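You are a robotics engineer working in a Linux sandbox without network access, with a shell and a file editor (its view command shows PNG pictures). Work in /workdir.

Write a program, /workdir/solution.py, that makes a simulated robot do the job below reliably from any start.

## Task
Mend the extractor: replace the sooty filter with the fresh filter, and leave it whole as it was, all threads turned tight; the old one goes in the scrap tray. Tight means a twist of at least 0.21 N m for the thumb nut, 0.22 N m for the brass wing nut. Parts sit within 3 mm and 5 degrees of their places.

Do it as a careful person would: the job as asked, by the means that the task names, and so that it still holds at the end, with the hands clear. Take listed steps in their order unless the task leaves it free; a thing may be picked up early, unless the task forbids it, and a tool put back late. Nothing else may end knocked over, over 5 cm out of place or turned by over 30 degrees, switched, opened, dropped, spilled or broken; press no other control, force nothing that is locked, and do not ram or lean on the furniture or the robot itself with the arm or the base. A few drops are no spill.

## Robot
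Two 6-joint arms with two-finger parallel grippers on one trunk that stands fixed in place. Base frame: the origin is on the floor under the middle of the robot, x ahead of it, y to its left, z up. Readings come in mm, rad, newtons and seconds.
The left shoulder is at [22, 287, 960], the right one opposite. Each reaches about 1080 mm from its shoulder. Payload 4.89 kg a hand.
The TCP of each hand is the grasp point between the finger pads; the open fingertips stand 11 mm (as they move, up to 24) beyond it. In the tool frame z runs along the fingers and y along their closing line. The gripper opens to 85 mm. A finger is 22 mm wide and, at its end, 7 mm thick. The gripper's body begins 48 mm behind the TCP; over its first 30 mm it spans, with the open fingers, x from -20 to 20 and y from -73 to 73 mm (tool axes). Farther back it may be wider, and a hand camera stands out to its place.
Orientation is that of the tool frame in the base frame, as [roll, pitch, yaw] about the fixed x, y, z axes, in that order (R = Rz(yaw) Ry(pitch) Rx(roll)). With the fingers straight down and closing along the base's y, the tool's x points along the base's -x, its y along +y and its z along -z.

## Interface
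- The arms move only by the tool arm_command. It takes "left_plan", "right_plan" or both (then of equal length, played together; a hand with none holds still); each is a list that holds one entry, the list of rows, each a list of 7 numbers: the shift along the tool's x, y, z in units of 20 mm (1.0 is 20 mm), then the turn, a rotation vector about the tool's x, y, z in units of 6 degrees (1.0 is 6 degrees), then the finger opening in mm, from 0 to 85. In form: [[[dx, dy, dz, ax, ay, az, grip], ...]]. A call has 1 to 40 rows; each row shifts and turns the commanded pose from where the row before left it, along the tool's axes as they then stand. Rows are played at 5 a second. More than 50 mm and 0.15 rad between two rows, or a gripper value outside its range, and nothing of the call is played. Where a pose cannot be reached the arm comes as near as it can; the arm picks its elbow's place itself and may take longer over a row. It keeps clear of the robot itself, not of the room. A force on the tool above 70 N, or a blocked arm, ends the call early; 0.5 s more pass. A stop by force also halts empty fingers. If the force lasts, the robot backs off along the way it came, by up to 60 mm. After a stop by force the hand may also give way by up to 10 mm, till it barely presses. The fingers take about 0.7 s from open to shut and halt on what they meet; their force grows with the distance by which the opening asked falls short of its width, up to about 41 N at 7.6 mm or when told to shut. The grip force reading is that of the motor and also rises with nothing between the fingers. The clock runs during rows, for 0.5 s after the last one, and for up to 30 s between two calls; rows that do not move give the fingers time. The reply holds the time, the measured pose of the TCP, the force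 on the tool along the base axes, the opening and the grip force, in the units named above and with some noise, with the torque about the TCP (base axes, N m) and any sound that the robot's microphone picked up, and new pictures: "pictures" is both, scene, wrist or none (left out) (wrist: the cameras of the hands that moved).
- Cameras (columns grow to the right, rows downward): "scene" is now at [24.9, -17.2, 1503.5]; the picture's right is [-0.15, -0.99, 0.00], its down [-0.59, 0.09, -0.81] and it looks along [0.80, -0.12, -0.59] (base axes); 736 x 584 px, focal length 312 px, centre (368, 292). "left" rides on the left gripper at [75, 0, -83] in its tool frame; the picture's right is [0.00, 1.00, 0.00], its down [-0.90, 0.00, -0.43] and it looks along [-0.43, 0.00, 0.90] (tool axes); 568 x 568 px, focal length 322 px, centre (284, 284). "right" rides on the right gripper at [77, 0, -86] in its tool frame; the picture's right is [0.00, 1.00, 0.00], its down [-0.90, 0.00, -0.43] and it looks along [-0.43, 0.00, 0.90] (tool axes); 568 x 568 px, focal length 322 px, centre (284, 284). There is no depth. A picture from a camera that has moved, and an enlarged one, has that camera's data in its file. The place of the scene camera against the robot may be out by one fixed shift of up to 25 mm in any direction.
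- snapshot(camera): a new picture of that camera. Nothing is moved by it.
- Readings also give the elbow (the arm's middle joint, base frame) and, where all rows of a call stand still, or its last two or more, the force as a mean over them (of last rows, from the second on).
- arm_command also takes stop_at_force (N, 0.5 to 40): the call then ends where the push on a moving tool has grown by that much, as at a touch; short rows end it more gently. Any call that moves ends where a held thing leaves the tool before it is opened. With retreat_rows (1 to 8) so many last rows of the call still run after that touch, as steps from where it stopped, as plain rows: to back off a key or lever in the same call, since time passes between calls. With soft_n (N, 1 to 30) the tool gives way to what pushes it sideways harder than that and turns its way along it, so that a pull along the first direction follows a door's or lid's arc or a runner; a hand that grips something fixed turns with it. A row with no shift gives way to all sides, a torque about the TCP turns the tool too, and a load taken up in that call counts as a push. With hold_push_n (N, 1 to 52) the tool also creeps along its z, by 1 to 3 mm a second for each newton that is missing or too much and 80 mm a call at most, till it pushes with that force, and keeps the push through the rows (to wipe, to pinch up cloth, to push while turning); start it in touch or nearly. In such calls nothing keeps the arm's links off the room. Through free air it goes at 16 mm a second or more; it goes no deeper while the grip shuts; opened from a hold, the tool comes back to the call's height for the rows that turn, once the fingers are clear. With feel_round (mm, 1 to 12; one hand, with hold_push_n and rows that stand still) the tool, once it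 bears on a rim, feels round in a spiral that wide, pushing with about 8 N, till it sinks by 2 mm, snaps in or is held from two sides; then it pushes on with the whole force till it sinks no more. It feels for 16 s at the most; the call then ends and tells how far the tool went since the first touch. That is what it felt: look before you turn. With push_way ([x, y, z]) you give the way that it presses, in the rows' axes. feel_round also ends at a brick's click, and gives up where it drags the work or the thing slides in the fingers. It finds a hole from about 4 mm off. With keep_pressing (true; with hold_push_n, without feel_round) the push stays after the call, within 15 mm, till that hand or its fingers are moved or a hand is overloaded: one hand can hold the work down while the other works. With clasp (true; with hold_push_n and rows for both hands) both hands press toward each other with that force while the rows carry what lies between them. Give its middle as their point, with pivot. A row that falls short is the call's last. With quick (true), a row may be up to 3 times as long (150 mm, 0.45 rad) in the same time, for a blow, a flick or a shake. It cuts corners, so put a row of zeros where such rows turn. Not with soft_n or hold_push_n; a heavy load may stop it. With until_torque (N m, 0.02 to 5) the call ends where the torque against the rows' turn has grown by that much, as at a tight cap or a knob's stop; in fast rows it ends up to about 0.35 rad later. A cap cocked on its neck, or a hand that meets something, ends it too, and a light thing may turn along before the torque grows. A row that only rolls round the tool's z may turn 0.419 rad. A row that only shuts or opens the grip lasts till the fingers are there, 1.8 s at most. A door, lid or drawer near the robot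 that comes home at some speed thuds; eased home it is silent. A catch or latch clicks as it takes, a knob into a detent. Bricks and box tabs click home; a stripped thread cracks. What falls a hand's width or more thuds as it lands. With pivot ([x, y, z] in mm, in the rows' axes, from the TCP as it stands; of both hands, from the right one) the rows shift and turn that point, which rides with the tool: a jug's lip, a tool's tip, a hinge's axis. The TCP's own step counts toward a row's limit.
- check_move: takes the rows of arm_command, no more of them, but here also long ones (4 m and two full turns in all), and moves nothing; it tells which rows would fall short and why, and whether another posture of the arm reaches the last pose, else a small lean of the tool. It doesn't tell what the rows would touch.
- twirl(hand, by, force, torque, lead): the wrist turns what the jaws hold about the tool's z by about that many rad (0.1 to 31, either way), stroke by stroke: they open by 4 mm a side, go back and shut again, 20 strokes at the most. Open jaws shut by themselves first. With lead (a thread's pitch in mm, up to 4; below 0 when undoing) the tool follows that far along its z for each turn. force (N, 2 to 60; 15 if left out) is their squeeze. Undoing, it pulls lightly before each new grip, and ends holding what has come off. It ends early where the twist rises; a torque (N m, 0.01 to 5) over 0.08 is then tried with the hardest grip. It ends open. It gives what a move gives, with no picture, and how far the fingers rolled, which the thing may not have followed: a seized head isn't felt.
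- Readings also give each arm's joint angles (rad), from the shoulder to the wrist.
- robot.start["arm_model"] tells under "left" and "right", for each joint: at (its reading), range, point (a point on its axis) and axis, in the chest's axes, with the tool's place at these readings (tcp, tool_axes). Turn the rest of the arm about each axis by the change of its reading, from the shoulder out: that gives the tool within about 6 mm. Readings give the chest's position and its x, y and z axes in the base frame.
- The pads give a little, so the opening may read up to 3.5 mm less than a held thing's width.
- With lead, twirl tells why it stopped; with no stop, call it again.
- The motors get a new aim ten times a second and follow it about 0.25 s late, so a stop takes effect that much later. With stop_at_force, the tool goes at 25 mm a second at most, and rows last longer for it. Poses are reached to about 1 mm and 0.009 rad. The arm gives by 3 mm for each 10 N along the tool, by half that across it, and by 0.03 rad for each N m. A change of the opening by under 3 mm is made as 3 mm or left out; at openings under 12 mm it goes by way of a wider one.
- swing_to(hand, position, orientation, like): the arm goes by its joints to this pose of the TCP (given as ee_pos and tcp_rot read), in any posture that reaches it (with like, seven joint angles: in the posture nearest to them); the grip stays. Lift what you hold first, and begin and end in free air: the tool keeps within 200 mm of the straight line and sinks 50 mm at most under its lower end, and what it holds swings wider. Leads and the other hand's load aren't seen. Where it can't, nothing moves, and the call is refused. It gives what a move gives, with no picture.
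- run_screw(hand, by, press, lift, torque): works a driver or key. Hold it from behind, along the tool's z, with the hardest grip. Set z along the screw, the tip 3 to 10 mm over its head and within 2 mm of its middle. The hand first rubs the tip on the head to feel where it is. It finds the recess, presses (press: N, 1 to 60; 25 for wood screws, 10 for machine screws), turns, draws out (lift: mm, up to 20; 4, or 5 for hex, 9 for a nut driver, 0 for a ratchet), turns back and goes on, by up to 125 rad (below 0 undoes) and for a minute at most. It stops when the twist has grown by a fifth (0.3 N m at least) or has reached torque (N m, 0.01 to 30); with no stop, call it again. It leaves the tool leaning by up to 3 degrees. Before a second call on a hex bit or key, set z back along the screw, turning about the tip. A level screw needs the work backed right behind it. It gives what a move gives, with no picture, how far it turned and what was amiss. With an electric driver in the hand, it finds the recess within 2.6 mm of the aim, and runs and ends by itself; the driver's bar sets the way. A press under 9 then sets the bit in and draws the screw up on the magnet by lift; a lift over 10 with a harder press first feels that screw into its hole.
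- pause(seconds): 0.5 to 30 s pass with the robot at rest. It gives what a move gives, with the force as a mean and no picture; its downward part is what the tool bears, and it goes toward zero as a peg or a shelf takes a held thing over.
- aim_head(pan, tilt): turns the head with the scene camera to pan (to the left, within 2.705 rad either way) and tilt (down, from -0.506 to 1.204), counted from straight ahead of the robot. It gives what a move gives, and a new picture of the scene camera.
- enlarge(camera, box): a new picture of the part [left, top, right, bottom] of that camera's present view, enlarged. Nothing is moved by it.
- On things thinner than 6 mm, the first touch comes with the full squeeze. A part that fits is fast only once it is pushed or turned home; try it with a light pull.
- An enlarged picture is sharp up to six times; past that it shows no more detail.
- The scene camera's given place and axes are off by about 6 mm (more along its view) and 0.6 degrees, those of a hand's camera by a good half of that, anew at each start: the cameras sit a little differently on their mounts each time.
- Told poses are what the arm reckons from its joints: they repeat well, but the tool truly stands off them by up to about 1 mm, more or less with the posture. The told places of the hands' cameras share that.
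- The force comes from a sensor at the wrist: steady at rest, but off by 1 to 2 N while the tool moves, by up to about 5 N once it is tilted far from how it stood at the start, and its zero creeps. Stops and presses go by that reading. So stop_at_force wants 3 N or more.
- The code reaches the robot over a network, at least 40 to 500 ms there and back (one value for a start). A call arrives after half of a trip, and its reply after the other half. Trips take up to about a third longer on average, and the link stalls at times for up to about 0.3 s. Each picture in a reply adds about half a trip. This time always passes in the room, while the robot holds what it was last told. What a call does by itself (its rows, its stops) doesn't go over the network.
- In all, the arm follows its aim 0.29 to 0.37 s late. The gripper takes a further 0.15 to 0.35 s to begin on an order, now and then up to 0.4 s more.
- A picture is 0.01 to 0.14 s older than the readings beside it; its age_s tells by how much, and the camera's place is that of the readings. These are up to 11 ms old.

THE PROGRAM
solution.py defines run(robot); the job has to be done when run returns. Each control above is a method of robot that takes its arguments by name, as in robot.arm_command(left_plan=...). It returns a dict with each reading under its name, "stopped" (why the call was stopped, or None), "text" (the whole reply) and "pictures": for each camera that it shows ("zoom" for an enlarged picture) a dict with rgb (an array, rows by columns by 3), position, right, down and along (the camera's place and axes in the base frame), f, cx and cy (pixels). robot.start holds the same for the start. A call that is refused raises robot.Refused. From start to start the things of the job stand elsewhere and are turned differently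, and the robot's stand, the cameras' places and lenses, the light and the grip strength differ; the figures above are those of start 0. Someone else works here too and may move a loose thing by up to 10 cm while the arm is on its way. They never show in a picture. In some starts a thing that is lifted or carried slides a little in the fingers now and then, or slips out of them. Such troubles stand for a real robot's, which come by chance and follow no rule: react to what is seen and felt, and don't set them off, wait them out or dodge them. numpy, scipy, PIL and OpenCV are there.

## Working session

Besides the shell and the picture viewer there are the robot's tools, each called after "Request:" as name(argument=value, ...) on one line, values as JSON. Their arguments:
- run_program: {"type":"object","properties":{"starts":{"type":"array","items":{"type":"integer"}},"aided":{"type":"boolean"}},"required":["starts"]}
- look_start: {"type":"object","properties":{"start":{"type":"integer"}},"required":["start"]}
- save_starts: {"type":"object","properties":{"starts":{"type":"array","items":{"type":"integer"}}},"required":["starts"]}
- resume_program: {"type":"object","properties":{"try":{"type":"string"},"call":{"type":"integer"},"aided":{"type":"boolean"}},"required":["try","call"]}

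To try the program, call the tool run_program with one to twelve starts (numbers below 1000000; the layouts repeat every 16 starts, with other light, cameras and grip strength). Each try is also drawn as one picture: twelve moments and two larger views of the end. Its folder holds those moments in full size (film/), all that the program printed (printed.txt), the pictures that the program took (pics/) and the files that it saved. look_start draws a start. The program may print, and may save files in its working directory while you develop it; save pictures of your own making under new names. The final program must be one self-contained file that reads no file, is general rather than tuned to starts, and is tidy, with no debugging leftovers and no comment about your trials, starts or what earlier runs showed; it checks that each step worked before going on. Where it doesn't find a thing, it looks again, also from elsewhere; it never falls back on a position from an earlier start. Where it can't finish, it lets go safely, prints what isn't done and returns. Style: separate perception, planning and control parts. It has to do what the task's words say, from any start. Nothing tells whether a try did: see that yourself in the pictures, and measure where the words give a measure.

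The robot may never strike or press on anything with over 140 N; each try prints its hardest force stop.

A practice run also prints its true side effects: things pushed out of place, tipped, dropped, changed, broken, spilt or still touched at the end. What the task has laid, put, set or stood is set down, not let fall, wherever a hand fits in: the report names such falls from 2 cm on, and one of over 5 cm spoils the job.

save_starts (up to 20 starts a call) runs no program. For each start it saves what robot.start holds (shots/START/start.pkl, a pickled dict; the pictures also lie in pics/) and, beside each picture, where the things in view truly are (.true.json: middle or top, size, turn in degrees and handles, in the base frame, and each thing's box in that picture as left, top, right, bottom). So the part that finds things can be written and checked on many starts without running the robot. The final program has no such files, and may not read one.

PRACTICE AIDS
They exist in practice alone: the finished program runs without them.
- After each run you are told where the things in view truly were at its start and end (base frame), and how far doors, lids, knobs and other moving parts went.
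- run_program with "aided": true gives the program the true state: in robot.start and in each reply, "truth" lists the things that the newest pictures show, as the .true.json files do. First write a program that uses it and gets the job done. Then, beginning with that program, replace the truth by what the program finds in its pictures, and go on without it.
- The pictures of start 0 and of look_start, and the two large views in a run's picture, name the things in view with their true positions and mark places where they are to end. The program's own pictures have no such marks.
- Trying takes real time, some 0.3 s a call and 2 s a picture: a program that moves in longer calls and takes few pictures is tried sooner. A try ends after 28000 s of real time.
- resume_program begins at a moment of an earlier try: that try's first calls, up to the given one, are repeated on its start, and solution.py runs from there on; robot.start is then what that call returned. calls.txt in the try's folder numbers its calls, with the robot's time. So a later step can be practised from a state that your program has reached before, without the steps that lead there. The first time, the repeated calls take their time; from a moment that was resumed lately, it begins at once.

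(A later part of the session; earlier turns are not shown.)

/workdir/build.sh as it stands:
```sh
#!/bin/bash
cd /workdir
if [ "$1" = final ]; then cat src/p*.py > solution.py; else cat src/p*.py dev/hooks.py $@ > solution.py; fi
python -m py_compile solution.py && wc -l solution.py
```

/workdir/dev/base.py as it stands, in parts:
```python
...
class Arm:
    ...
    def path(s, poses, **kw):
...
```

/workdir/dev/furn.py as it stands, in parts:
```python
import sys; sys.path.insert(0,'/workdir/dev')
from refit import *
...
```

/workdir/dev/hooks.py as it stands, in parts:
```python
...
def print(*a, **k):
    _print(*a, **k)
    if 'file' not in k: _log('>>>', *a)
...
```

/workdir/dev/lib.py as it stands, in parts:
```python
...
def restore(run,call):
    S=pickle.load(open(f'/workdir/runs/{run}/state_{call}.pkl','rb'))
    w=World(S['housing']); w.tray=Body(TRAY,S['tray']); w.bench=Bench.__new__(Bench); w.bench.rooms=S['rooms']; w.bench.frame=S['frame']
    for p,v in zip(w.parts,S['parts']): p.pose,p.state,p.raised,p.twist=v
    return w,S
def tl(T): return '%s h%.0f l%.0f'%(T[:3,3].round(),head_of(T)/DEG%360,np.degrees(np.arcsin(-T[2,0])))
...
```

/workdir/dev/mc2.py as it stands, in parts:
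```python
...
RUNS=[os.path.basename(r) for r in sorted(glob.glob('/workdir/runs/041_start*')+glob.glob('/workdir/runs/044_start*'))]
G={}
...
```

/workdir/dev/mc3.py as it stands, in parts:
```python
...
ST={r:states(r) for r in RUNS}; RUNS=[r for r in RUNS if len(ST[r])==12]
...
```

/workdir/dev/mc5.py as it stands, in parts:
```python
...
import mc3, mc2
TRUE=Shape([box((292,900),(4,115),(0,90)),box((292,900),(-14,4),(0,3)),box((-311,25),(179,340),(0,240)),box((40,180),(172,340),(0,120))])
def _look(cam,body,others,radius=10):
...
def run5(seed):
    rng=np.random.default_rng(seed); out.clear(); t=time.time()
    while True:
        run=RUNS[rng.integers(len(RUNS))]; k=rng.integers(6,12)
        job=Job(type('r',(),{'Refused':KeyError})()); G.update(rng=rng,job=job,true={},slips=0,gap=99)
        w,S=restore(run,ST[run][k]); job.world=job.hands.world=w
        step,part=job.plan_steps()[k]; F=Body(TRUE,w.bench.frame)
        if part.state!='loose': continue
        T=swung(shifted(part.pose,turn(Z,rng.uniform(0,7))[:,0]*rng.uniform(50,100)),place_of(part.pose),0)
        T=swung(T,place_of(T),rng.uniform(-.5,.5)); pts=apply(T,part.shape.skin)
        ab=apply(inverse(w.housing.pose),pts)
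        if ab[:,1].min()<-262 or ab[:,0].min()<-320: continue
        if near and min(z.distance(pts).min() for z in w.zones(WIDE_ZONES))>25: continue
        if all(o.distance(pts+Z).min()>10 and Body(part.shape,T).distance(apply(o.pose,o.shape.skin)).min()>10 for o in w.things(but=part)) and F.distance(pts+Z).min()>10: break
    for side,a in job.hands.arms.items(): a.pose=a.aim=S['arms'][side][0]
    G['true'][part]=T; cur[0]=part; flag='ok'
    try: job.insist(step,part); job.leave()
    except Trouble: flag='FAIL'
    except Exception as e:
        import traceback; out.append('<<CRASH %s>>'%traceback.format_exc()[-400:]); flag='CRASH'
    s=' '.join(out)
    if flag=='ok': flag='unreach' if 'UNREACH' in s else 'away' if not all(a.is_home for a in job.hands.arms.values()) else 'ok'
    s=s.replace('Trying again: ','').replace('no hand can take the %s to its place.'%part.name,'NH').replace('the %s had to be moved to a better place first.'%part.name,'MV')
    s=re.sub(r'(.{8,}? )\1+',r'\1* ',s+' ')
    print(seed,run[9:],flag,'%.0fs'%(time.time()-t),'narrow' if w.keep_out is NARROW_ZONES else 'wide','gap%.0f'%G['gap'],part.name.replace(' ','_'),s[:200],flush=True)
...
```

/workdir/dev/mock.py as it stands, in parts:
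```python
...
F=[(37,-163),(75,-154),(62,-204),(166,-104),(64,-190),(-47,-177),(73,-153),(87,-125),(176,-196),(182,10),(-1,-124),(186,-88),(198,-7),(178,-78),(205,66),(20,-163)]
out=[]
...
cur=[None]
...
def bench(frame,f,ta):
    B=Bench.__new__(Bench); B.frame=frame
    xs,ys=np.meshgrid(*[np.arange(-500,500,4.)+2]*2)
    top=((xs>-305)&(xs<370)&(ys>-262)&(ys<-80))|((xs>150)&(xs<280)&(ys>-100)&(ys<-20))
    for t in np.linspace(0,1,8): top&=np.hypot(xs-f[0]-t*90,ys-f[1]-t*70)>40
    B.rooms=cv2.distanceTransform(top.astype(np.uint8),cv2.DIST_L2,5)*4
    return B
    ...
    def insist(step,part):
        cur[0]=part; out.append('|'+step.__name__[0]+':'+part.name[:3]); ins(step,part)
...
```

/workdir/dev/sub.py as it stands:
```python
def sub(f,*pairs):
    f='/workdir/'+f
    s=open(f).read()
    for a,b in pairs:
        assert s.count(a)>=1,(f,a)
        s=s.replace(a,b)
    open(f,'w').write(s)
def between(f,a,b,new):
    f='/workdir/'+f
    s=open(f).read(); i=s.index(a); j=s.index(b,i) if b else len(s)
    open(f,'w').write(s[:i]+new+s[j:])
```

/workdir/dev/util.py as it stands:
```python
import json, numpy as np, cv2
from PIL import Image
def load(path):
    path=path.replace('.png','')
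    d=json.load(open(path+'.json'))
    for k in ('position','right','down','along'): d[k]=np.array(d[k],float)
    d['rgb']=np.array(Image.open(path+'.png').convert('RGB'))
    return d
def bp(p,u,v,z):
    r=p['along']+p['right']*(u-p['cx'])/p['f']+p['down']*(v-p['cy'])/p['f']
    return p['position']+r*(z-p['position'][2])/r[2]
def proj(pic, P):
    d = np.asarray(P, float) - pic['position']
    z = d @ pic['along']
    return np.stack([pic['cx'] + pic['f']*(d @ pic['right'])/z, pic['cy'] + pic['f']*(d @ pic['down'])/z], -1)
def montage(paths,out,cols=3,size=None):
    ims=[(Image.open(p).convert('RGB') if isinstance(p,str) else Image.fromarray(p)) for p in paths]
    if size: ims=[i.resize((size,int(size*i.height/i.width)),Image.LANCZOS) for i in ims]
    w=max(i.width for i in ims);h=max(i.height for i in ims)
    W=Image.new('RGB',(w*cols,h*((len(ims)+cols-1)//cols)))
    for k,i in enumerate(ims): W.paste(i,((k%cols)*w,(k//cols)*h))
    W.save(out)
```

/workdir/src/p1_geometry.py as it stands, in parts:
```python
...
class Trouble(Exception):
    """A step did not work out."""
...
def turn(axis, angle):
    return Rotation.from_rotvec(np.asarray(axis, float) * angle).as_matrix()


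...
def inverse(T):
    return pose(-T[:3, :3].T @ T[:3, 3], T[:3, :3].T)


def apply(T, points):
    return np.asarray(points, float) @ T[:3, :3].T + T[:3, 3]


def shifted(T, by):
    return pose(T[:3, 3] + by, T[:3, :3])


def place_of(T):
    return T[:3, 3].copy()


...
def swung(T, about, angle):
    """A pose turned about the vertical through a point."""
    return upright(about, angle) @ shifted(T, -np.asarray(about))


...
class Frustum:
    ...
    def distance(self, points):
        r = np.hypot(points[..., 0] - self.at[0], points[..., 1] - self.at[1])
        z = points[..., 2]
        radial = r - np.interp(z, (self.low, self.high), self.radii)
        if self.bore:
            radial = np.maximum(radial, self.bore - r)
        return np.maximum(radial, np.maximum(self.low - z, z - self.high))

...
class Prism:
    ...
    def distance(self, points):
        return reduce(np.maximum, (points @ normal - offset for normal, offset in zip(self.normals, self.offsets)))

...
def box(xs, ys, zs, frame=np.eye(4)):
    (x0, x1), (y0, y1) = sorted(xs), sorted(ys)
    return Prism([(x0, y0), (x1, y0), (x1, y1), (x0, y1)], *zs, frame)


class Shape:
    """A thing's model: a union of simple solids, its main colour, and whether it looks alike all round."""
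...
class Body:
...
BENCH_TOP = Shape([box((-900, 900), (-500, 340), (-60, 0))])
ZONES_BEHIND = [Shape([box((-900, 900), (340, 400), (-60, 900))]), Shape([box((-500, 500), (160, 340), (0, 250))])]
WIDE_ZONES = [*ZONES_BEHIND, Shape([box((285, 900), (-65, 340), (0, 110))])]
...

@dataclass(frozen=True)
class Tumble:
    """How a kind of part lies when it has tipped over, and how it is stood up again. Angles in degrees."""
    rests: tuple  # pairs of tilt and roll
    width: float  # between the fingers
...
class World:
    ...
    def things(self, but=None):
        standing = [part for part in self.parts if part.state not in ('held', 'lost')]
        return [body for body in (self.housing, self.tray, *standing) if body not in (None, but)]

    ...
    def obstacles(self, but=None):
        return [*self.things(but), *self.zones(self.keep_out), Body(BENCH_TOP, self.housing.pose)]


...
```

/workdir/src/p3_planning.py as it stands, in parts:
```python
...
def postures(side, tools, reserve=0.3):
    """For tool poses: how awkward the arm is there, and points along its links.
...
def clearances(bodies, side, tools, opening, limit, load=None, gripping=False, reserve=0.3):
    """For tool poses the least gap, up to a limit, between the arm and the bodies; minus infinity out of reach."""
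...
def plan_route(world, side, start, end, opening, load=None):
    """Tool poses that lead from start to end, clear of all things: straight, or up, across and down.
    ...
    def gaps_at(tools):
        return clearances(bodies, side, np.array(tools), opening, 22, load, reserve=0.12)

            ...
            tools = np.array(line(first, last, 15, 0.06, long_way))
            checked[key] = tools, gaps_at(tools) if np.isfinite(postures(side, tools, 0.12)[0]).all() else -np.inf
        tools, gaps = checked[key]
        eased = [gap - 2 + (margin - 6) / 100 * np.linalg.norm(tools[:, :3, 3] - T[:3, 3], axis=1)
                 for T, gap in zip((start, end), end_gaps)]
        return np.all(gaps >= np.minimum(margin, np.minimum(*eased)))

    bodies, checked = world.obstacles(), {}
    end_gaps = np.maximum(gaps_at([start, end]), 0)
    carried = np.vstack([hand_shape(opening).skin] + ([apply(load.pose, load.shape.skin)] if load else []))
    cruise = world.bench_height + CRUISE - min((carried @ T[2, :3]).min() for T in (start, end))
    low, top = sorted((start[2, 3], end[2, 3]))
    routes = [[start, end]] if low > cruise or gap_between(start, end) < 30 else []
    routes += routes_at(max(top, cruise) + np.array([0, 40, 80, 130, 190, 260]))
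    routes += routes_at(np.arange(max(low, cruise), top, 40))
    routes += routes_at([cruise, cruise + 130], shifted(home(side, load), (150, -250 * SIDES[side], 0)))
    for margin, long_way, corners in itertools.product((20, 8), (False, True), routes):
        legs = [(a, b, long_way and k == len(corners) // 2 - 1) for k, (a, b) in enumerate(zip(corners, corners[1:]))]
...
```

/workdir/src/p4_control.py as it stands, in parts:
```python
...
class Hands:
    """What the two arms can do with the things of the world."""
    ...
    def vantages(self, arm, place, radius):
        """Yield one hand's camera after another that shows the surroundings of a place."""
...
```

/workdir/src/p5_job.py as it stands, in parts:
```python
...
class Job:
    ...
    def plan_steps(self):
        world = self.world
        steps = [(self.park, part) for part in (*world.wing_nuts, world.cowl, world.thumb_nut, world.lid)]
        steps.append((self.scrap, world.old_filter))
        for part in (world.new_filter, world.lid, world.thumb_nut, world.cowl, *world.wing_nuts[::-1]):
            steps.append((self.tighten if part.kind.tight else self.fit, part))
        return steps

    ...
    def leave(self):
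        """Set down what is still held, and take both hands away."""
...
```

View /tmp/v3_0.png

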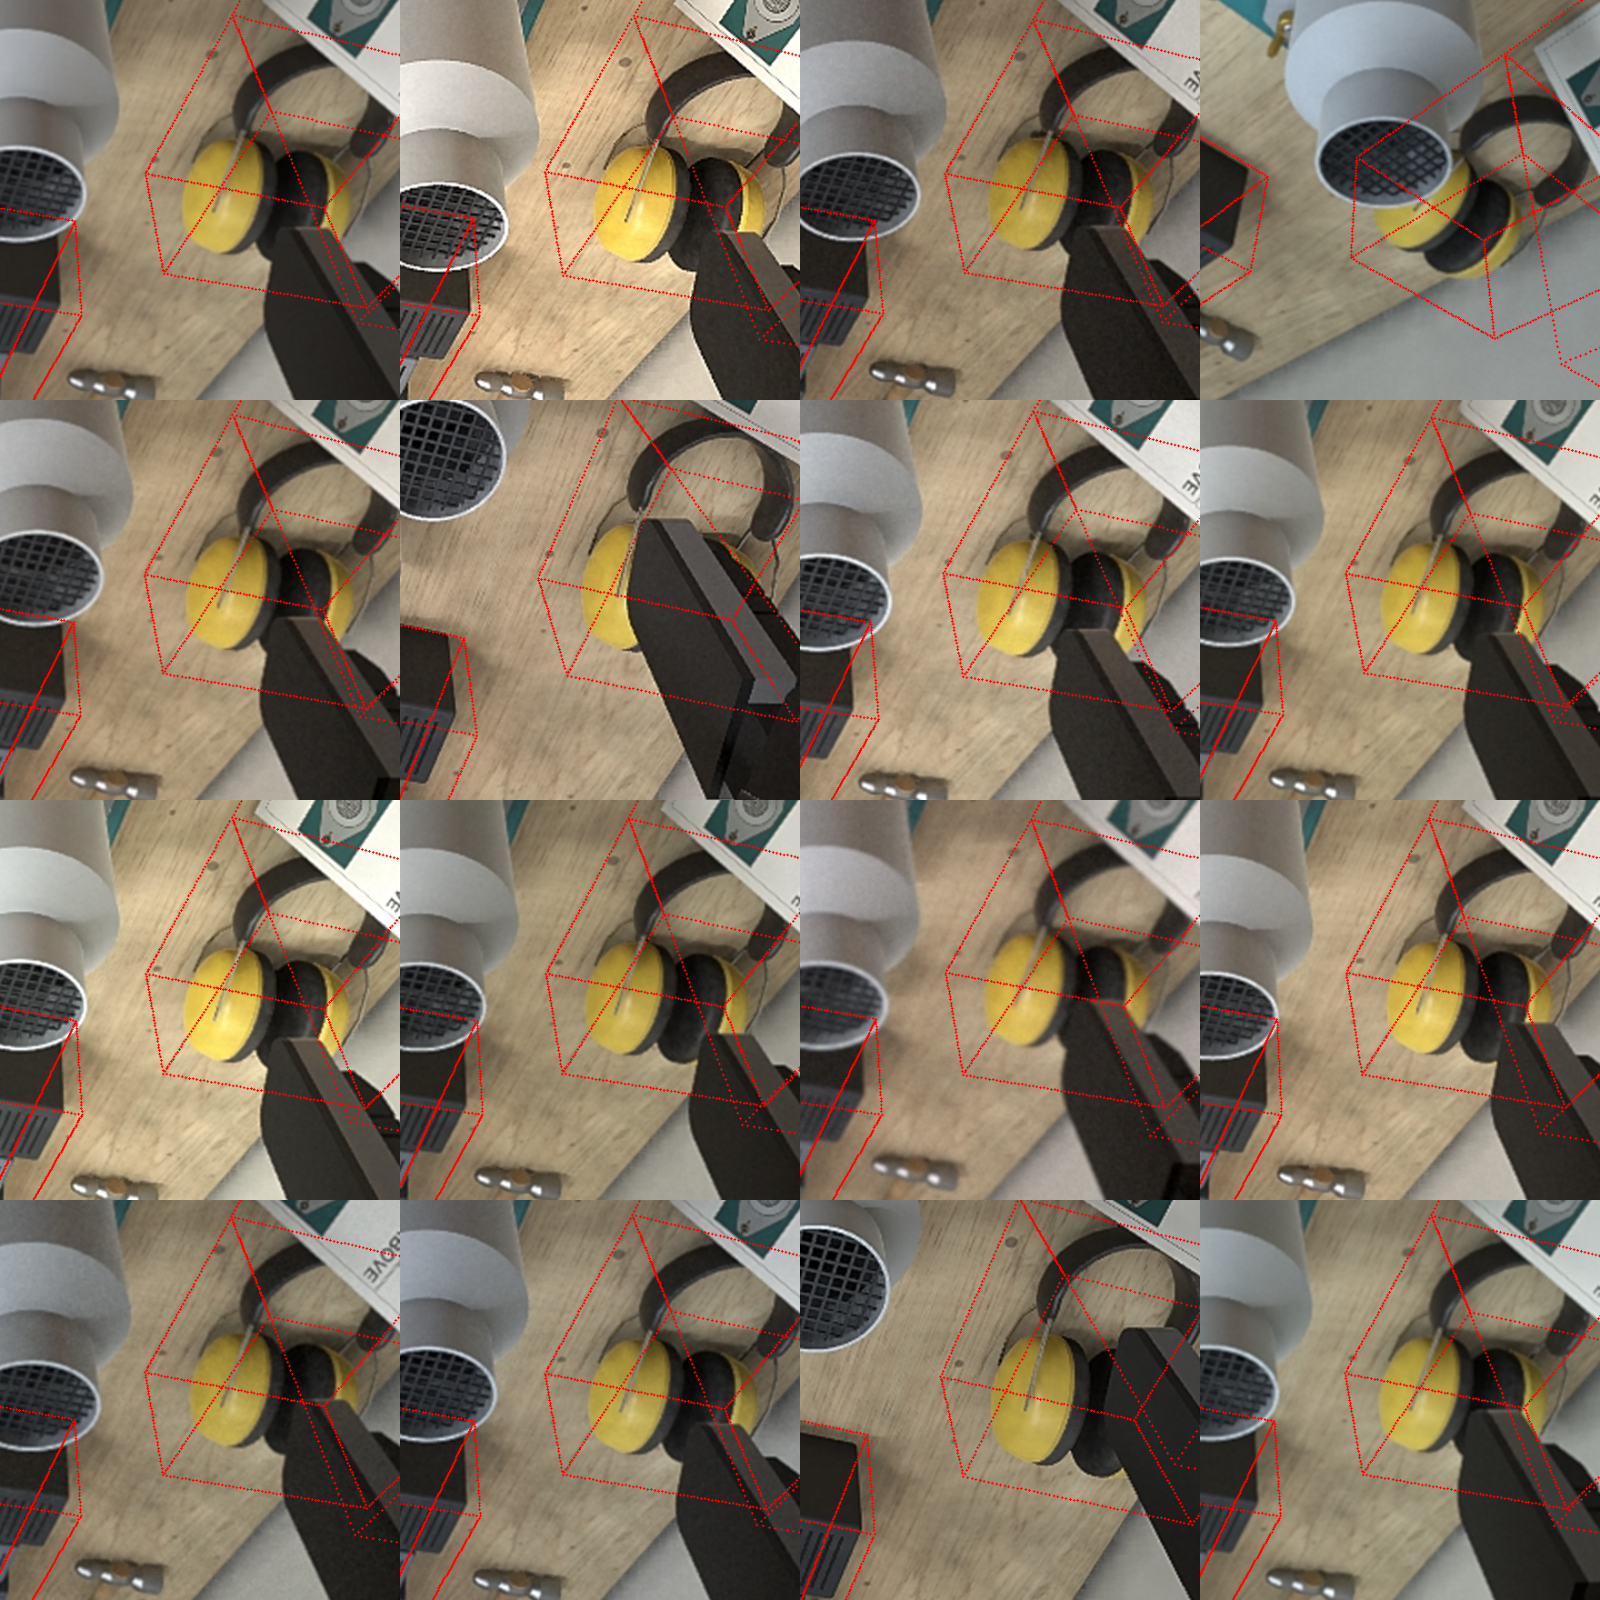

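View /tmp/v3_1.png

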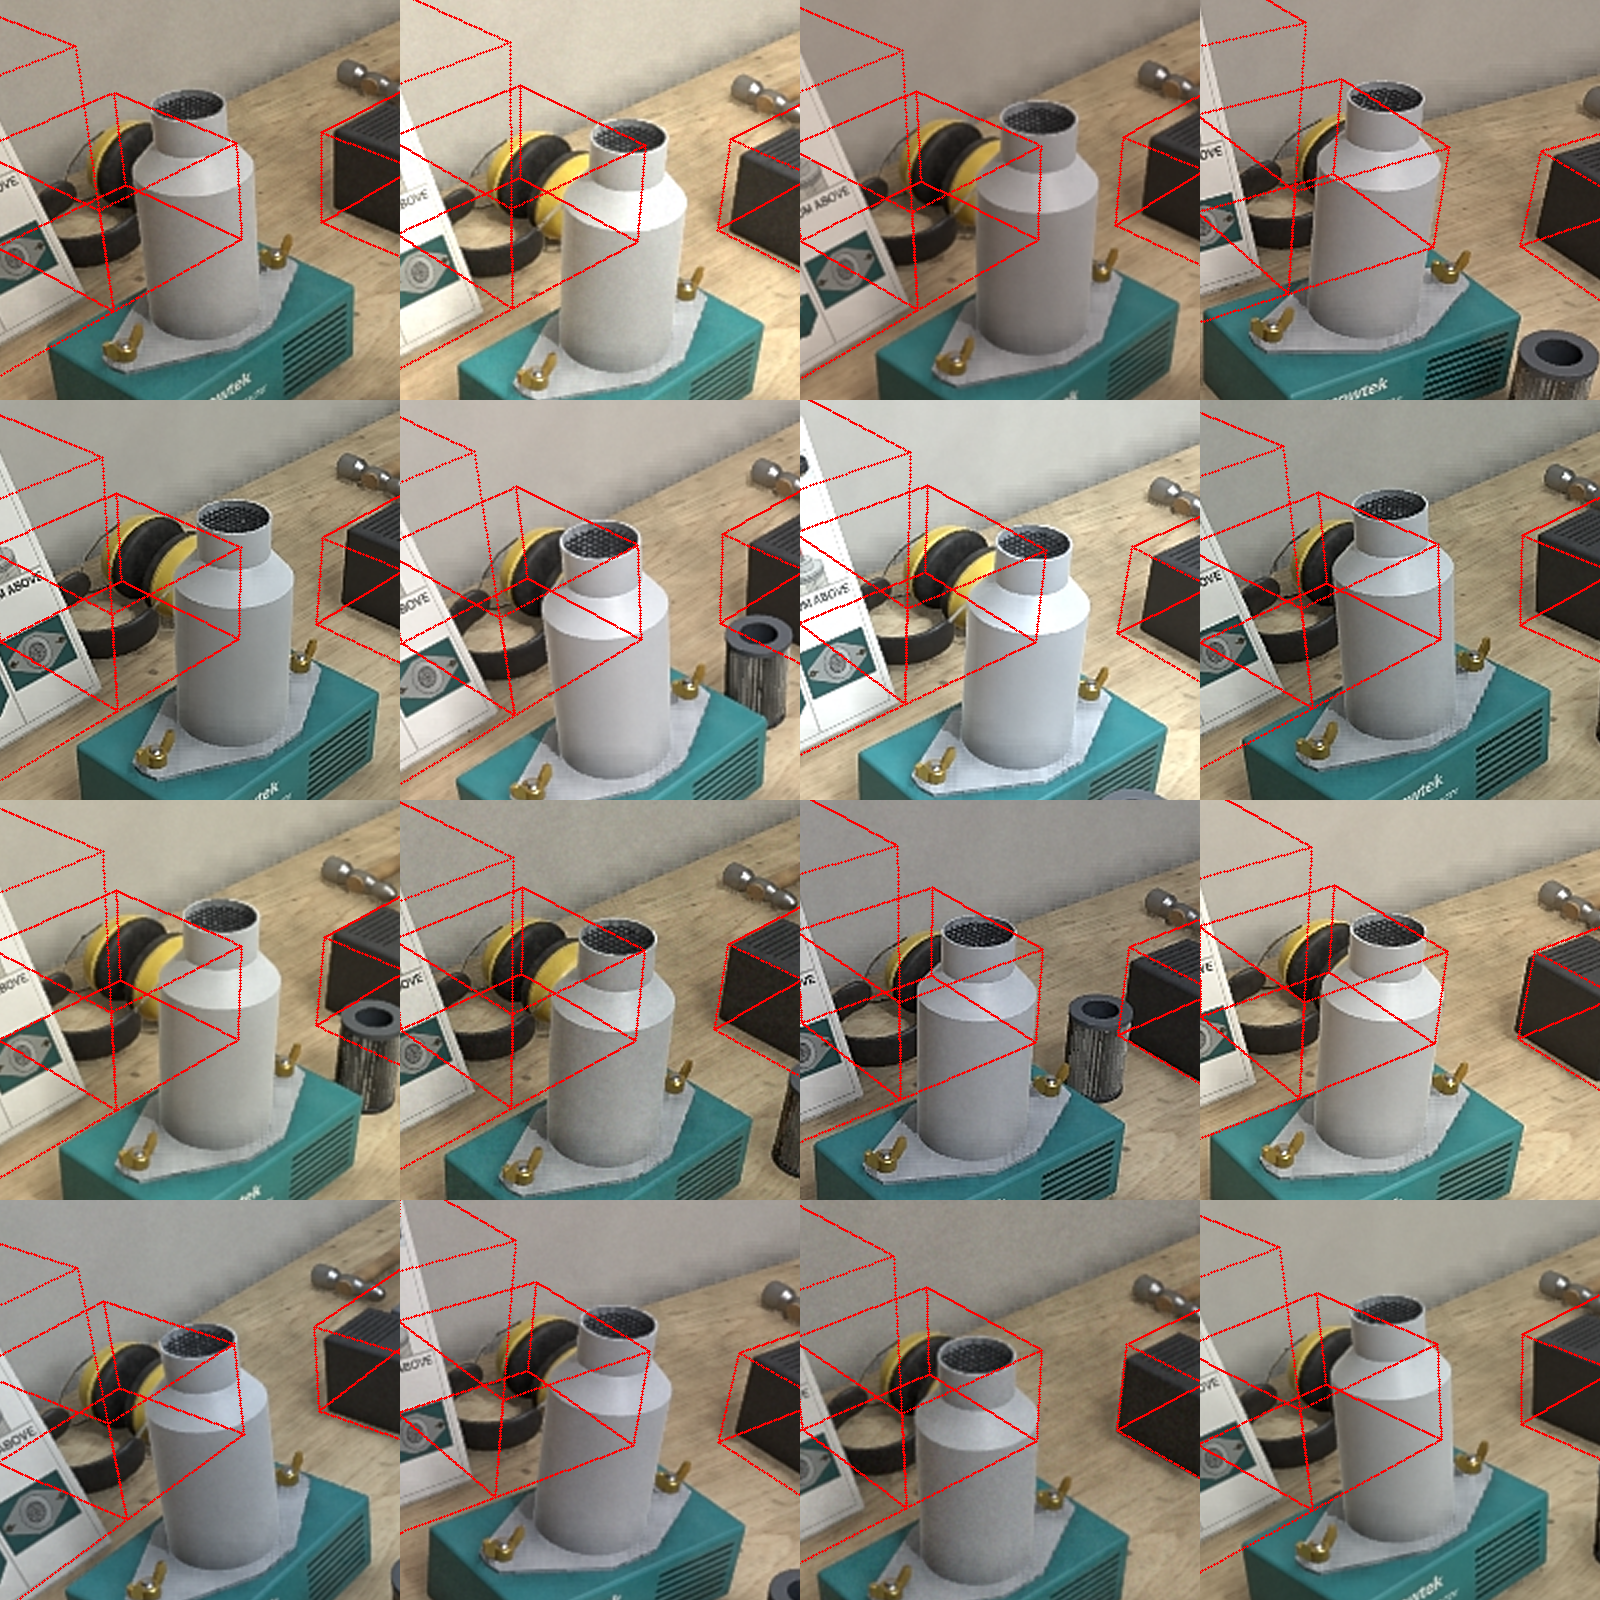

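```bash
cd /workdir/dev; cat > /tmp/e2.py <<'EOF'
import sys; sys.path.insert(0,'/workdir/dev')
from sub import *
between('src/p1_geometry.py',"ZONES_BEHIND = ","\n\n@dataclass(frozen=True)\nclass Tumble","""WALL = ((-900, 900), (340, 400), (-60, 900))
WIDE_ZONES = [Shape([box(*extent)]) for extent in (
    WALL, ((-500, 500), (160, 340), (0, 250)), ((285, 900), (-65, 340), (0, 110)))]
NARROW_ZONES = [Shape([box(*extent)]) for extent in (
    WALL, ((-500, 40), (165, 340), (0, 250)), ((40, 205), (165, 340), (0, 105)),
    ((287, 900), (-5, 125), (0, 100)), ((287, 900), (-18, 140), (0, 4)))]
""")
sub('dev/mc5.py',("box((40,180),(172,340),(0,120))","box((40,190),(172,340),(0,90))"))
EOF
python /tmp/e2.py; sed -n 288,303p ../src/p1_geometry.py
export OMP_NUM_THREADS=1
(timeout 560 python mc5.py "range(0,150)" near > /tmp/a5.txt 2>&1 &) ; timeout 560 python mc5.py "range(1000,1300)" > /tmp/b5.txt 2>&1; sleep 2; for f in /tmp/a5.txt /tmp/b5.txt; do awk '{print $3,$5}' $f | sort | uniq -c; grep -v " ok " $f | cut -c1-200; awk '{print $6}' $f | sed 's/gap//' | sort -n | head -5 | tr '\n' ' '; echo; done; grep narrow /tmp/a5.txt | cut -c1-150 | head -50
```

```text
TRAY = Shape([Basin(point_symmetric([(57, -62), (57, 62), (52, 67), (-52, 67)]), 2, 29.5)], 'red')
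CLOSED_EXTRACTOR = Shape(CASE.solids + [Frustum(DECK + solid.low, DECK + solid.high, *solid.radii)
                                        for solid in COWL.solids[:3]], 'teal')
# The bench top, and the zones behind and beside the extractor that the arms keep out of: by a wide margin,
# unless a part has to be fetched from there.
BENCH_TOP = Shape([box((-900, 900), (-500, 340), (-60, 0))])
WALL = ((-900, 900), (340, 400), (-60, 900))
WIDE_ZONES = [Shape([box(*extent)]) for extent in (
    WALL, ((-500, 500), (160, 340), (0, 250)), ((285, 900), (-65, 340), (0, 110)))]
NARROW_ZONES = [Shape([box(*extent)]) for extent in (
    WALL, ((-500, 40), (165, 340), (0, 250)), ((40, 205), (165, 340), (0, 105)),
    ((287, 900), (-5, 125), (0, 100)), ((287, 900), (-18, 140), (0, 4)))]


@dataclass(frozen=True)
class Tumble:
      4 FAIL narrow
      6 FAIL wide
     22 ok narrow
    118 ok wide
11 222 FAIL 3s narrow gap47 fresh_filter {AT [253. 146.  42.] t0} <<NH>> * {AT [253. 146.  42.] t0} 
33 206 FAIL 3s narrow gap46 fresh_filter {AT [222. 128.  42.] t0} <<NH>> * {AT [222. 128.  42.] t0} 
45 206 FAIL 4s narrow gap46 fresh_filter {AT [250. 123.  42.] t0} <<NH>> * {AT [250. 123.  42.] t0} 
90 209 FAIL 17s wide gap34 lid {AT [282. -76.   7.] t0} <<the right hand cannot bring the lid to its place.>> * <<the place for the lid is not found again where it was seen.>> * 
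93 223 FAIL 13s wide gap22 cowl {AT [279. -86.  86.] t0} <<the right hand cannot bring the cowl to its place.>> * <<the place for the cowl is not found again where it was seen.>> * 
94 192 FAIL 25s wide gap36 lid {AT [287. -75.   8.] t0} <<the place for the lid is not found again where it was seen.>> * 
99 209 FAIL 22s wide gap38 lid {AT [333. -78.   7.] t0} <<the right hand cannot bring the lid to its place.>> * <<the place for the lid is not found again where it was seen.>> * 
111 205 FAIL 16s wide gap16 fresh_filter {AT [267. -57.  42.] t0} <<the place for the fresh filter is not found again where it was seen.>> * 
116 222 FAIL 3s narrow gap47 fresh_filter {AT [250. 116.  42.] t0} <<NH>> * {AT [250. 116.  42.] t0} 
140 197 FAIL 15s wide gap25 cowl {AT [211. -88.  87.] t0} <<the right hand cannot bring the cowl to its place.>> * <<the place for the cowl is not found again where it was seen.>> * 
5 7 7 8 9 
      1 FAIL narrow
      9 ok narrow
    103 ok wide
1022 222 FAIL 3s narrow gap47 fresh_filter {AT [253. 131.  42.] t0} <<NH>> * {AT [253. 131.  42.] t0} 
17 22 23 25 27 
0 192 ok 1s narrow gap13 thumb_nut {AT [284. -56.   9.] t0} r h195 l-0  T(r W180 l-0 a125 hold82) 
10 192 ok 1s narrow gap14 thumb_nut {AT [313. -52.   9.] t0} r h195 l8  T(r W180 l-0 a5 hold25) 
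11 222 FAIL 3s narrow gap47 fresh_filter {AT [253. 146.  42.] t0} <<NH>> * {AT [253. 146.  42.] t0} 
15 202 ok 1s narrow gap18 lid {AT [285. -67.   7.] t0} r h210 l-0  
22 192 ok 1s narrow gap10 thumb_nut {AT [294. -46.   9.] t0} r h195 l8  T(r W180 l-0 a155 hold52) 
24 202 ok 1s narrow gap15 lid {AT [289. -72.   7.] t0} r h210 l-0  
27 202 ok 1s narrow gap24 lid {AT [314. -69.   7.] t0} r h210 l-0  
29 206 ok 1s narrow gap5 fresh_filter {AT [248. 120.  42.] t0} r h345 l-42  
33 206 FAIL 3s narrow gap46 fresh_filter {AT [222. 128.  42.] t0} <<NH>> * {AT [222. 128.  42.] t0} 
38 194 ok 10s narrow gap33 right_wing_nut {AT [307. -74.  10.] t0} r h332 l15  T(r W110 l15 a114 hold23) 
45 206 FAIL 4s narrow gap46 fresh_filter {AT [250. 123.  42.] t0} <<NH>> * {AT [250. 123.  42.] t0} 
61 215 ok 5s narrow gap31 right_wing_nut {AT [267. -69.  11.] t0} r h103 l-42  T(r W56 l-63 a85 hold-2) 
73 198 ok 1s narrow gap20 thumb_nut {AT [332. -61.   8.] t0} r h195 l8  T(r W180 l-0 a155 hold52) 
74 222 ok 2s narrow gap7 fresh_filter {AT [243. 107.  42.] t0} r h90 l-42  
80 209 ok 0s narrow gap13 lid {AT [313. -55.   7.] t0} r h210 l8  
89 194 ok 8s narrow gap33 right_wing_nut {AT [288. -69.  10.] t0} r h261 l15  T(r W110 l15 a29 hold19) 
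101 209 ok 0s narrow gap17 lid {AT [335. -60.   7.] t0} r h210 l8  
103 192 ok 1s narrow gap22 thumb_nut {AT [302. -76.   9.] t0} r h195 l-0  T(r W180 l-0 a5 hold25) 
106 199 ok 4s narrow gap32 right_wing_nut {AT [245. -75.  10.] t0} r h103 l-42  T(r W56 l-63 a85 hold-2) 
116 222 FAIL 3s narrow gap47 fresh_filter {AT [250. 116.  42.] t0} <<NH>> * {AT [250. 116.  42.] t0} 
119 202 ok 1s narrow gap14 lid {AT [284. -64.   7.] t0} r h210 l-0  
120 198 ok 0s narrow gap20 thumb_nut {AT [301. -64.   8.] t0} r h195 l-0  T(r W180 l-0 a5 hold25) 
129 206 ok 1s narrow gap7 fresh_filter {AT [247. 114.  42.] t0} r h345 l-42  
135 222 ok 0s narrow gap9 fresh_filter {AT [213. 136.  42.] t0} r h90 l-42  
136 198 ok 1s narrow gap8 thumb_nut {AT [307. -49.   8.] t0} r h195 l8  T(r W180 l-0 a20 hold37) 
148 209 ok 1s narrow gap17 lid {AT [291. -60.   7.] t0} r h210 l8  
```

```bash
cd /workdir/dev; cat > /tmp/d5.py <<'EOF'
import sys; sys.path.insert(0,'/workdir/dev')
seeds=eval(sys.argv[1]); sys.argv=['x','[]','near']
from mc5 import *
import lib
_pr=lib.plan_route
n=[0]
def pr(world,side,start,end,opening,load=None):
    try: return _pr(world,side,start,end,opening,load)
    except NoWay:
        if n[0]<1:
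            n[0]+=1
            print('NOWAY',side,lib.tl(start),'->',lib.tl(end),opening, 'ab',apply(inverse(world.housing.pose),place_of(start)))
            for dz in (0,5,10,20,40,60,80,120,160,200):
                T=shifted(start,dz*Z)[None]
                print(dz,[round(float(clearances([b],side,T,opening,22,load,reserve=0.12)[0]),1) for b in world.obstacles()],postures(side,T,0.12)[0])
        raise
lib.plan_route=pr
for s in seeds: n[0]=0; run5(s)
EOF
OMP_NUM_THREADS=1 python /tmp/d5.py "[94,93,111]"
```

```text
(no output)
```

```bash
cd /workdir/dev; sed -i 's/^seeds=eval/SD=eval/; s/for s in seeds:/for s in SD:/' /tmp/d5.py; OMP_NUM_THREADS=1 python /tmp/d5.py "[94,93,111]"
```

```text
NOWAY right [ 841. -297.  978.] h199 l22 -> [ 692.  -39. 1139.] h195 l22 28 ab [283.96 -82.01  78.22]
0 [22.0, 22.0, 22.0, 22.0, 22.0, 22.0, 22.0, 22.0, 22.0, 22.0, -10.7, 22.0] [0.11]
5 [22.0, 22.0, 22.0, 22.0, 22.0, 22.0, 22.0, 22.0, 22.0, 22.0, -10.7, 22.0] [0.11]
10 [22.0, 22.0, 22.0, 22.0, 22.0, 22.0, 22.0, 22.0, 22.0, 22.0, -10.7, 22.0] [0.11]
20 [22.0, 22.0, 22.0, 22.0, 22.0, 22.0, 22.0, 22.0, 22.0, 22.0, -10.7, 22.0] [0.11]
40 [22.0, 22.0, 22.0, 22.0, 22.0, 22.0, 22.0, 22.0, 22.0, 22.0, -10.7, 22.0] [0.11]
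60 [22.0, 22.0, 22.0, 22.0, 22.0, 22.0, 22.0, 22.0, 22.0, 22.0, -4.5, 22.0] [0.11]
80 [22.0, 22.0, 22.0, 22.0, 22.0, 22.0, 22.0, 22.0, 22.0, 22.0, 15.5, 22.0] [0.11]
120 [22.0, 22.0, 22.0, 22.0, 22.0, 22.0, 22.0, 22.0, 22.0, 22.0, 22.0, 22.0] [0.11]
160 [22.0, 22.0, 22.0, 22.0, 22.0, 22.0, 22.0, 22.0, 22.0, 22.0, 22.0, 22.0] [0.11]
200 [22.0, 22.0, 22.0, 22.0, 22.0, 22.0, 22.0, 22.0, 22.0, 22.0, 22.0, 22.0] [0.11]
94 192 FAIL 22s wide gap36 lid {AT [287. -75.   8.] t0} <<the place for the lid is not found again where it was seen.>> * 
NOWAY right [ 826. -227. 1123.] h207 l22 -> [ 693.   31. 1288.] h209 l22 51 ab [276.27 -90.79 223.59]
0 [22.0, 22.0, 22.0, 22.0, 22.0, 22.0, 22.0, 22.0, 22.0, 22.0, -21.5, 22.0] [0.13]
5 [22.0, 22.0, 22.0, 22.0, 22.0, 22.0, 22.0, 22.0, 22.0, 22.0, -21.5, 22.0] [0.13]
10 [22.0, 22.0, 22.0, 22.0, 22.0, 22.0, 22.0, 22.0, 22.0, 22.0, -21.5, 22.0] [0.13]
20 [22.0, 22.0, 22.0, 22.0, 22.0, 22.0, 22.0, 22.0, 22.0, 22.0, -21.5, 22.0] [0.13]
40 [22.0, 22.0, 22.0, 22.0, 22.0, 22.0, 22.0, 22.0, 22.0, 22.0, -14.9, 22.0] [0.13]
60 [22.0, 22.0, 22.0, 22.0, 22.0, 22.0, 22.0, 22.0, 22.0, 22.0, 5.1, 22.0] [0.13]
80 [22.0, 22.0, 22.0, 22.0, 22.0, 22.0, 22.0, 22.0, 22.0, 22.0, 22.0, 22.0] [0.13]
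120 [22.0, 22.0, 22.0, 22.0, 22.0, 22.0, 22.0, 22.0, 22.0, 22.0, 22.0, 22.0] [0.2]
160 [22.0, 22.0, 22.0, 22.0, 22.0, 22.0, 22.0, 22.0, 22.0, 22.0, 22.0, 22.0] [0.49]
200 [22.0, 22.0, 22.0, 22.0, 22.0, 22.0, 22.0, 22.0, 22.0, 22.0, 22.0, 22.0] [1.01]
93 223 FAIL 16s wide gap22 cowl {AT [279. -86.  86.] t0} <<the right hand cannot bring the cowl to its place.>> * <<the place for the cowl is not found again where it was seen.>> * 
NOWAY right [ 779. -269. 1027.] h157 l-0 -> [ 628.  -39. 1188.] h195 l-0 58 ab [269.32 -56.57 126.61]
0 [22.0, 22.0, 22.0, 22.0, 22.0, 22.0, 22.0, 22.0, 22.0, 22.0, -11.7, 22.0] [0.13]
5 [22.0, 22.0, 22.0, 22.0, 22.0, 22.0, 22.0, 22.0, 22.0, 22.0, -11.7, 22.0] [0.13]
10 [22.0, 22.0, 22.0, 22.0, 22.0, 22.0, 22.0, 22.0, 22.0, 22.0, -11.7, 22.0] [0.13]
20 [22.0, 22.0, 22.0, 22.0, 22.0, 22.0, 22.0, 22.0, 22.0, 22.0, -11.7, 22.0] [0.13]
40 [22.0, 22.0, 22.0, 22.0, 22.0, 22.0, 22.0, 22.0, 22.0, 22.0, -11.7, 22.0] [0.13]
60 [22.0, 22.0, 22.0, 22.0, 22.0, 22.0, 22.0, 22.0, 22.0, 22.0, -2.9, 22.0] [0.13]
80 [22.0, 22.0, 22.0, 22.0, 22.0, 22.0, 22.0, 22.0, 22.0, 22.0, 17.1, 22.0] [0.13]
120 [22.0, 22.0, 22.0, 22.0, 22.0, 22.0, 22.0, 22.0, 22.0, 22.0, 22.0, 22.0] [0.16]
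160 [22.0, 22.0, 22.0, 22.0, 22.0, 22.0, 22.0, 22.0, 22.0, 22.0, 22.0, 22.0] [0.42]
200 [22.0, 22.0, 22.0, 22.0, 22.0, 22.0, 22.0, 22.0, 22.0, 22.0, 22.0, 22.0] [0.8]
111 205 FAIL 20s wide gap16 fresh_filter {AT [267. -57.  42.] t0} <<the place for the fresh filter is not found again where it was seen.>> * 
```

```bash
cd /workdir/dev; cat > /tmp/e3.py <<'EOF'
import sys; sys.path.insert(0,'/workdir/dev')
from sub import *
sub('src/p3_planning.py',
("""    end_gaps = np.maximum(gaps_at([start, end]), 0)
""","""    if -np.inf < gaps_at([start])[0] < -2:  # within the margin of something: the way out is straight up
        higher = shifted(start, 20 * Z)
        return [higher, *plan_route(world, side, higher, end, opening, load)]
    end_gaps = np.maximum(gaps_at([start, end]), 0)
"""))
EOF
python /tmp/e3.py
export OMP_NUM_THREADS=1
(timeout 560 python mc5.py "[90,93,94,99,111,140]+list(range(150,330))" near > /tmp/a5.txt 2>&1 &) ; timeout 560 python mc5.py "range(1300,1600)" > /tmp/b5.txt 2>&1; sleep 2; head -6 /tmp/a5.txt; for f in /tmp/a5.txt /tmp/b5.txt; do awk '{print $3,$5}' $f | sort | uniq -c; grep -v " ok " $f | cut -c1-200; awk '{print $6}' $f | sed 's/gap//' | sort -n | head -5 | tr '\n' ' '; echo; done
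```

```text
90 209 ok 1s wide gap34 lid {AT [282. -76.   7.] t0} r h210 l22  
93 223 ok 1s wide gap22 cowl {AT [279. -86.  86.] t0} r h209 l22  
94 192 ok 1s wide gap36 lid {AT [287. -75.   8.] t0} r h195 l22  
99 209 ok 1s wide gap38 lid {AT [333. -78.   7.] t0} r h210 l22  
111 205 ok 1s wide gap16 fresh_filter {AT [267. -57.  42.] t0} r h195 l-0  
140 197 ok 1s wide gap25 cowl {AT [211. -88.  87.] t0} r h180 l22  
     26 ok narrow
    160 ok wide
4 7 8 10 11 
      1 FAIL narrow
    102 ok wide
1398 222 FAIL 3s narrow gap47 fresh_filter {AT [222. 128.  42.] t0} <<NH>> * {AT [222. 128.  42.] t0} 
12 17 23 24 31 
```

```bash
cd /workdir/dev; cat > mc6.py <<'EOF'
"""The tray has been moved by up to 100 mm"""
import sys
SD=eval(sys.argv[1]); sys.argv[1:]=['[]']
from mc5 import *
def _find(s,body,arm,radius,name):
    for cam in s.vantages(arm,body.middle,radius):
        if G['rng'].random()<0.25: continue
        return G['true'].pop(body,body.pose)
    raise Trouble('nowhere '+name)
Hands.find=_find
def run6(seed):
    rng=np.random.default_rng(seed); out.clear(); t=time.time()
    while True:
        run=RUNS[rng.integers(len(RUNS))]; k=5
        job=Job(type('r',(),{'Refused':KeyError})()); G.update(rng=rng,job=job,true={},slips=0,gap=99)
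        w,S=restore(run,ST[run][k]); job.world=job.hands.world=w
        step,part=job.plan_steps()[k]; F=Body(TRUE,w.bench.frame); b=w.tray
        T=shifted(b.pose,turn(Z,rng.uniform(0,7))[:,0]*rng.uniform(50,100)); T=swung(T,place_of(T),rng.uniform(-.5,.5)); pts=apply(T,b.shape.skin)
        ab=apply(inverse(w.housing.pose),pts)
        if ab[:,1].min()<-262 or ab[:,0].min()<-345: continue
        if all(o.distance(pts+Z).min()>5 and Body(b.shape,T).distance(apply(o.pose,o.shape.skin)).min()>5 for o in w.things(but=b)) and F.distance(pts+Z).min()>5: break
    for side,a in job.hands.arms.items(): a.pose=a.aim=S['arms'][side][0]
    G['true'][b]=T; cur[0]=part; flag='ok'
    try: job.insist(step,part); job.leave()
    except Trouble: flag='FAIL'
    s=' '.join(out)
    if flag=='ok': flag='unreach' if 'UNREACH' in s else 'away' if not all(a.is_home for a in job.hands.arms.values()) else 'ok'
    s=re.sub(r'(.{8,}? )\1+',r'\1* ',s.replace('Trying again: ','')+' ')
    print(seed,run[9:],flag,'%.0fs'%(time.time()-t),'narrow' if w.keep_out is NARROW_ZONES else 'wide',apply(inverse(w.housing.pose),place_of(T)).round(),s[:200],flush=True)
for s in SD: run6(s)
EOF
export OMP_NUM_THREADS=1
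(timeout 200 python mc6.py "range(150)" > /tmp/a6.txt 2>&1; timeout 330 python mock.py "range(16)" > /tmp/m2.txt 2>&1 ) & timeout 530 python mc3.py "range(5000,5300)" > /tmp/c3.txt 2>&1; wait; awk '{print $3,$5}' /tmp/a6.txt | sort | uniq -c; grep -v " ok " /tmp/a6.txt | cut -c1-220; awk '{print $3}' /tmp/c3.txt | sort | uniq -c; grep -v " ok \| noslip " /tmp/c3.txt | cut -c1-260; diff <(sed 's/ [0-9]*s$//' /tmp/m2.txt) <(cat /tmp/m0.txt /tmp/m1.txt | sed 's/ [0-9]*s$//' | sort -n) | wc -l; wc -l /tmp/m2.txt; grep -c "<<" /tmp/m2.txt
```

```text
    150 ok wide
      2 FAIL
     10 noslip
     55 ok
5055 206 FAIL 19s park cowl {SLIP travel} {AT [ -17. -140.   49.] t96} <<no hand can take the cowl to its place.>> * {AT [ -17. -140.   49.] t96} 
5065 202 FAIL 31s tighten right_wing_nut {SLIP travel} {AT [100.  87.   8.] t90} <<no hand can take the right wing nut to its place.>> * {AT [100.  87.   8.] t90} 
2
15 /tmp/m2.txt
0
```

```bash
cd /workdir; ./build.sh final; awk 'length>120' solution.py | wc -l; python -m pyflakes solution.py 2>&1 | head; python - <<'EOF'
import ast,re,collections
s=open('/workdir/solution.py').read()
names=collections.Counter(re.findall(r'[A-Za-z_][A-Za-z_0-9]*',s))
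t=ast.parse(s)
for n in ast.walk(t):
    if isinstance(n,(ast.FunctionDef,ast.ClassDef)) and names[n.name]<2: print('unused',n.name)
    if isinstance(n,ast.Name) and isinstance(n.ctx,ast.Store) and names[n.id]<2: print('unused',n.id)
EOF
diff solution.py dev/final_055.py; rm -rf src_056; cp -r src src_056; cp solution.py dev/final_056.py
```

```text
2006 solution.py
0
python3.13: No module named pyflakes
291,292c291
< # The bench top, and the zones behind and beside the extractor that the arms keep out of: by a wide margin,
< # unless a part has to be fetched from there.
---
> # The bench top, and the zones behind and beside the extractor that the arms keep out of.
294,299c293,294
< WALL = ((-900, 900), (340, 400), (-60, 900))
< WIDE_ZONES = [Shape([box(*extent)]) for extent in (
<     WALL, ((-500, 500), (160, 340), (0, 250)), ((285, 900), (-65, 340), (0, 110)))]
< NARROW_ZONES = [Shape([box(*extent)]) for extent in (
<     WALL, ((-500, 40), (165, 340), (0, 250)), ((40, 205), (165, 340), (0, 105)),
<     ((287, 900), (-5, 125), (0, 100)), ((287, 900), (-18, 140), (0, 4)))]
---
> KEEP_OUT = [Shape([box(*extent)]) for extent in (
>     ((-900, 900), (340, 400), (-60, 900)), ((-500, 500), (160, 340), (0, 250)), ((285, 900), (-65, 340), (0, 110)))]
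366d360
<         self.keep_out = WIDE_ZONES
418,419c412,413
<     def zones(self, shapes):
<         return [Body(shape, self.bench.frame if self.bench else self.housing.pose) for shape in shapes]
---
>     def zones(self):
>         return [Body(shape, self.housing.pose) for shape in KEEP_OUT]
422c416
<         return [*self.things(but), *self.zones(self.keep_out), Body(BENCH_TOP, self.housing.pose)]
---
>         return [*self.things(but), *self.zones(), Body(BENCH_TOP, self.housing.pose)]
1031,1033d1024
<     if -np.inf < gaps_at([start])[0] < -2:  # within the margin of something: the way out is straight up
<         higher = shifted(start, 20 * Z)
<         return [higher, *plan_route(world, side, higher, end, opening, load)]
1162d1152
<     in_the_way = [*world.things(but=part), *world.zones(WIDE_ZONES)]
1167c1157
<                       for bodies in (in_the_way, [*world.poor_places, *reserved]))
---
>                       for bodies in ([*world.things(but=part), *world.zones()], [*world.poor_places, *reserved]))
1921,1923d1910
<         if not arm and world.keep_out is WIDE_ZONES:
<             world.keep_out = NARROW_ZONES
<             return self.get(part, goals)
```

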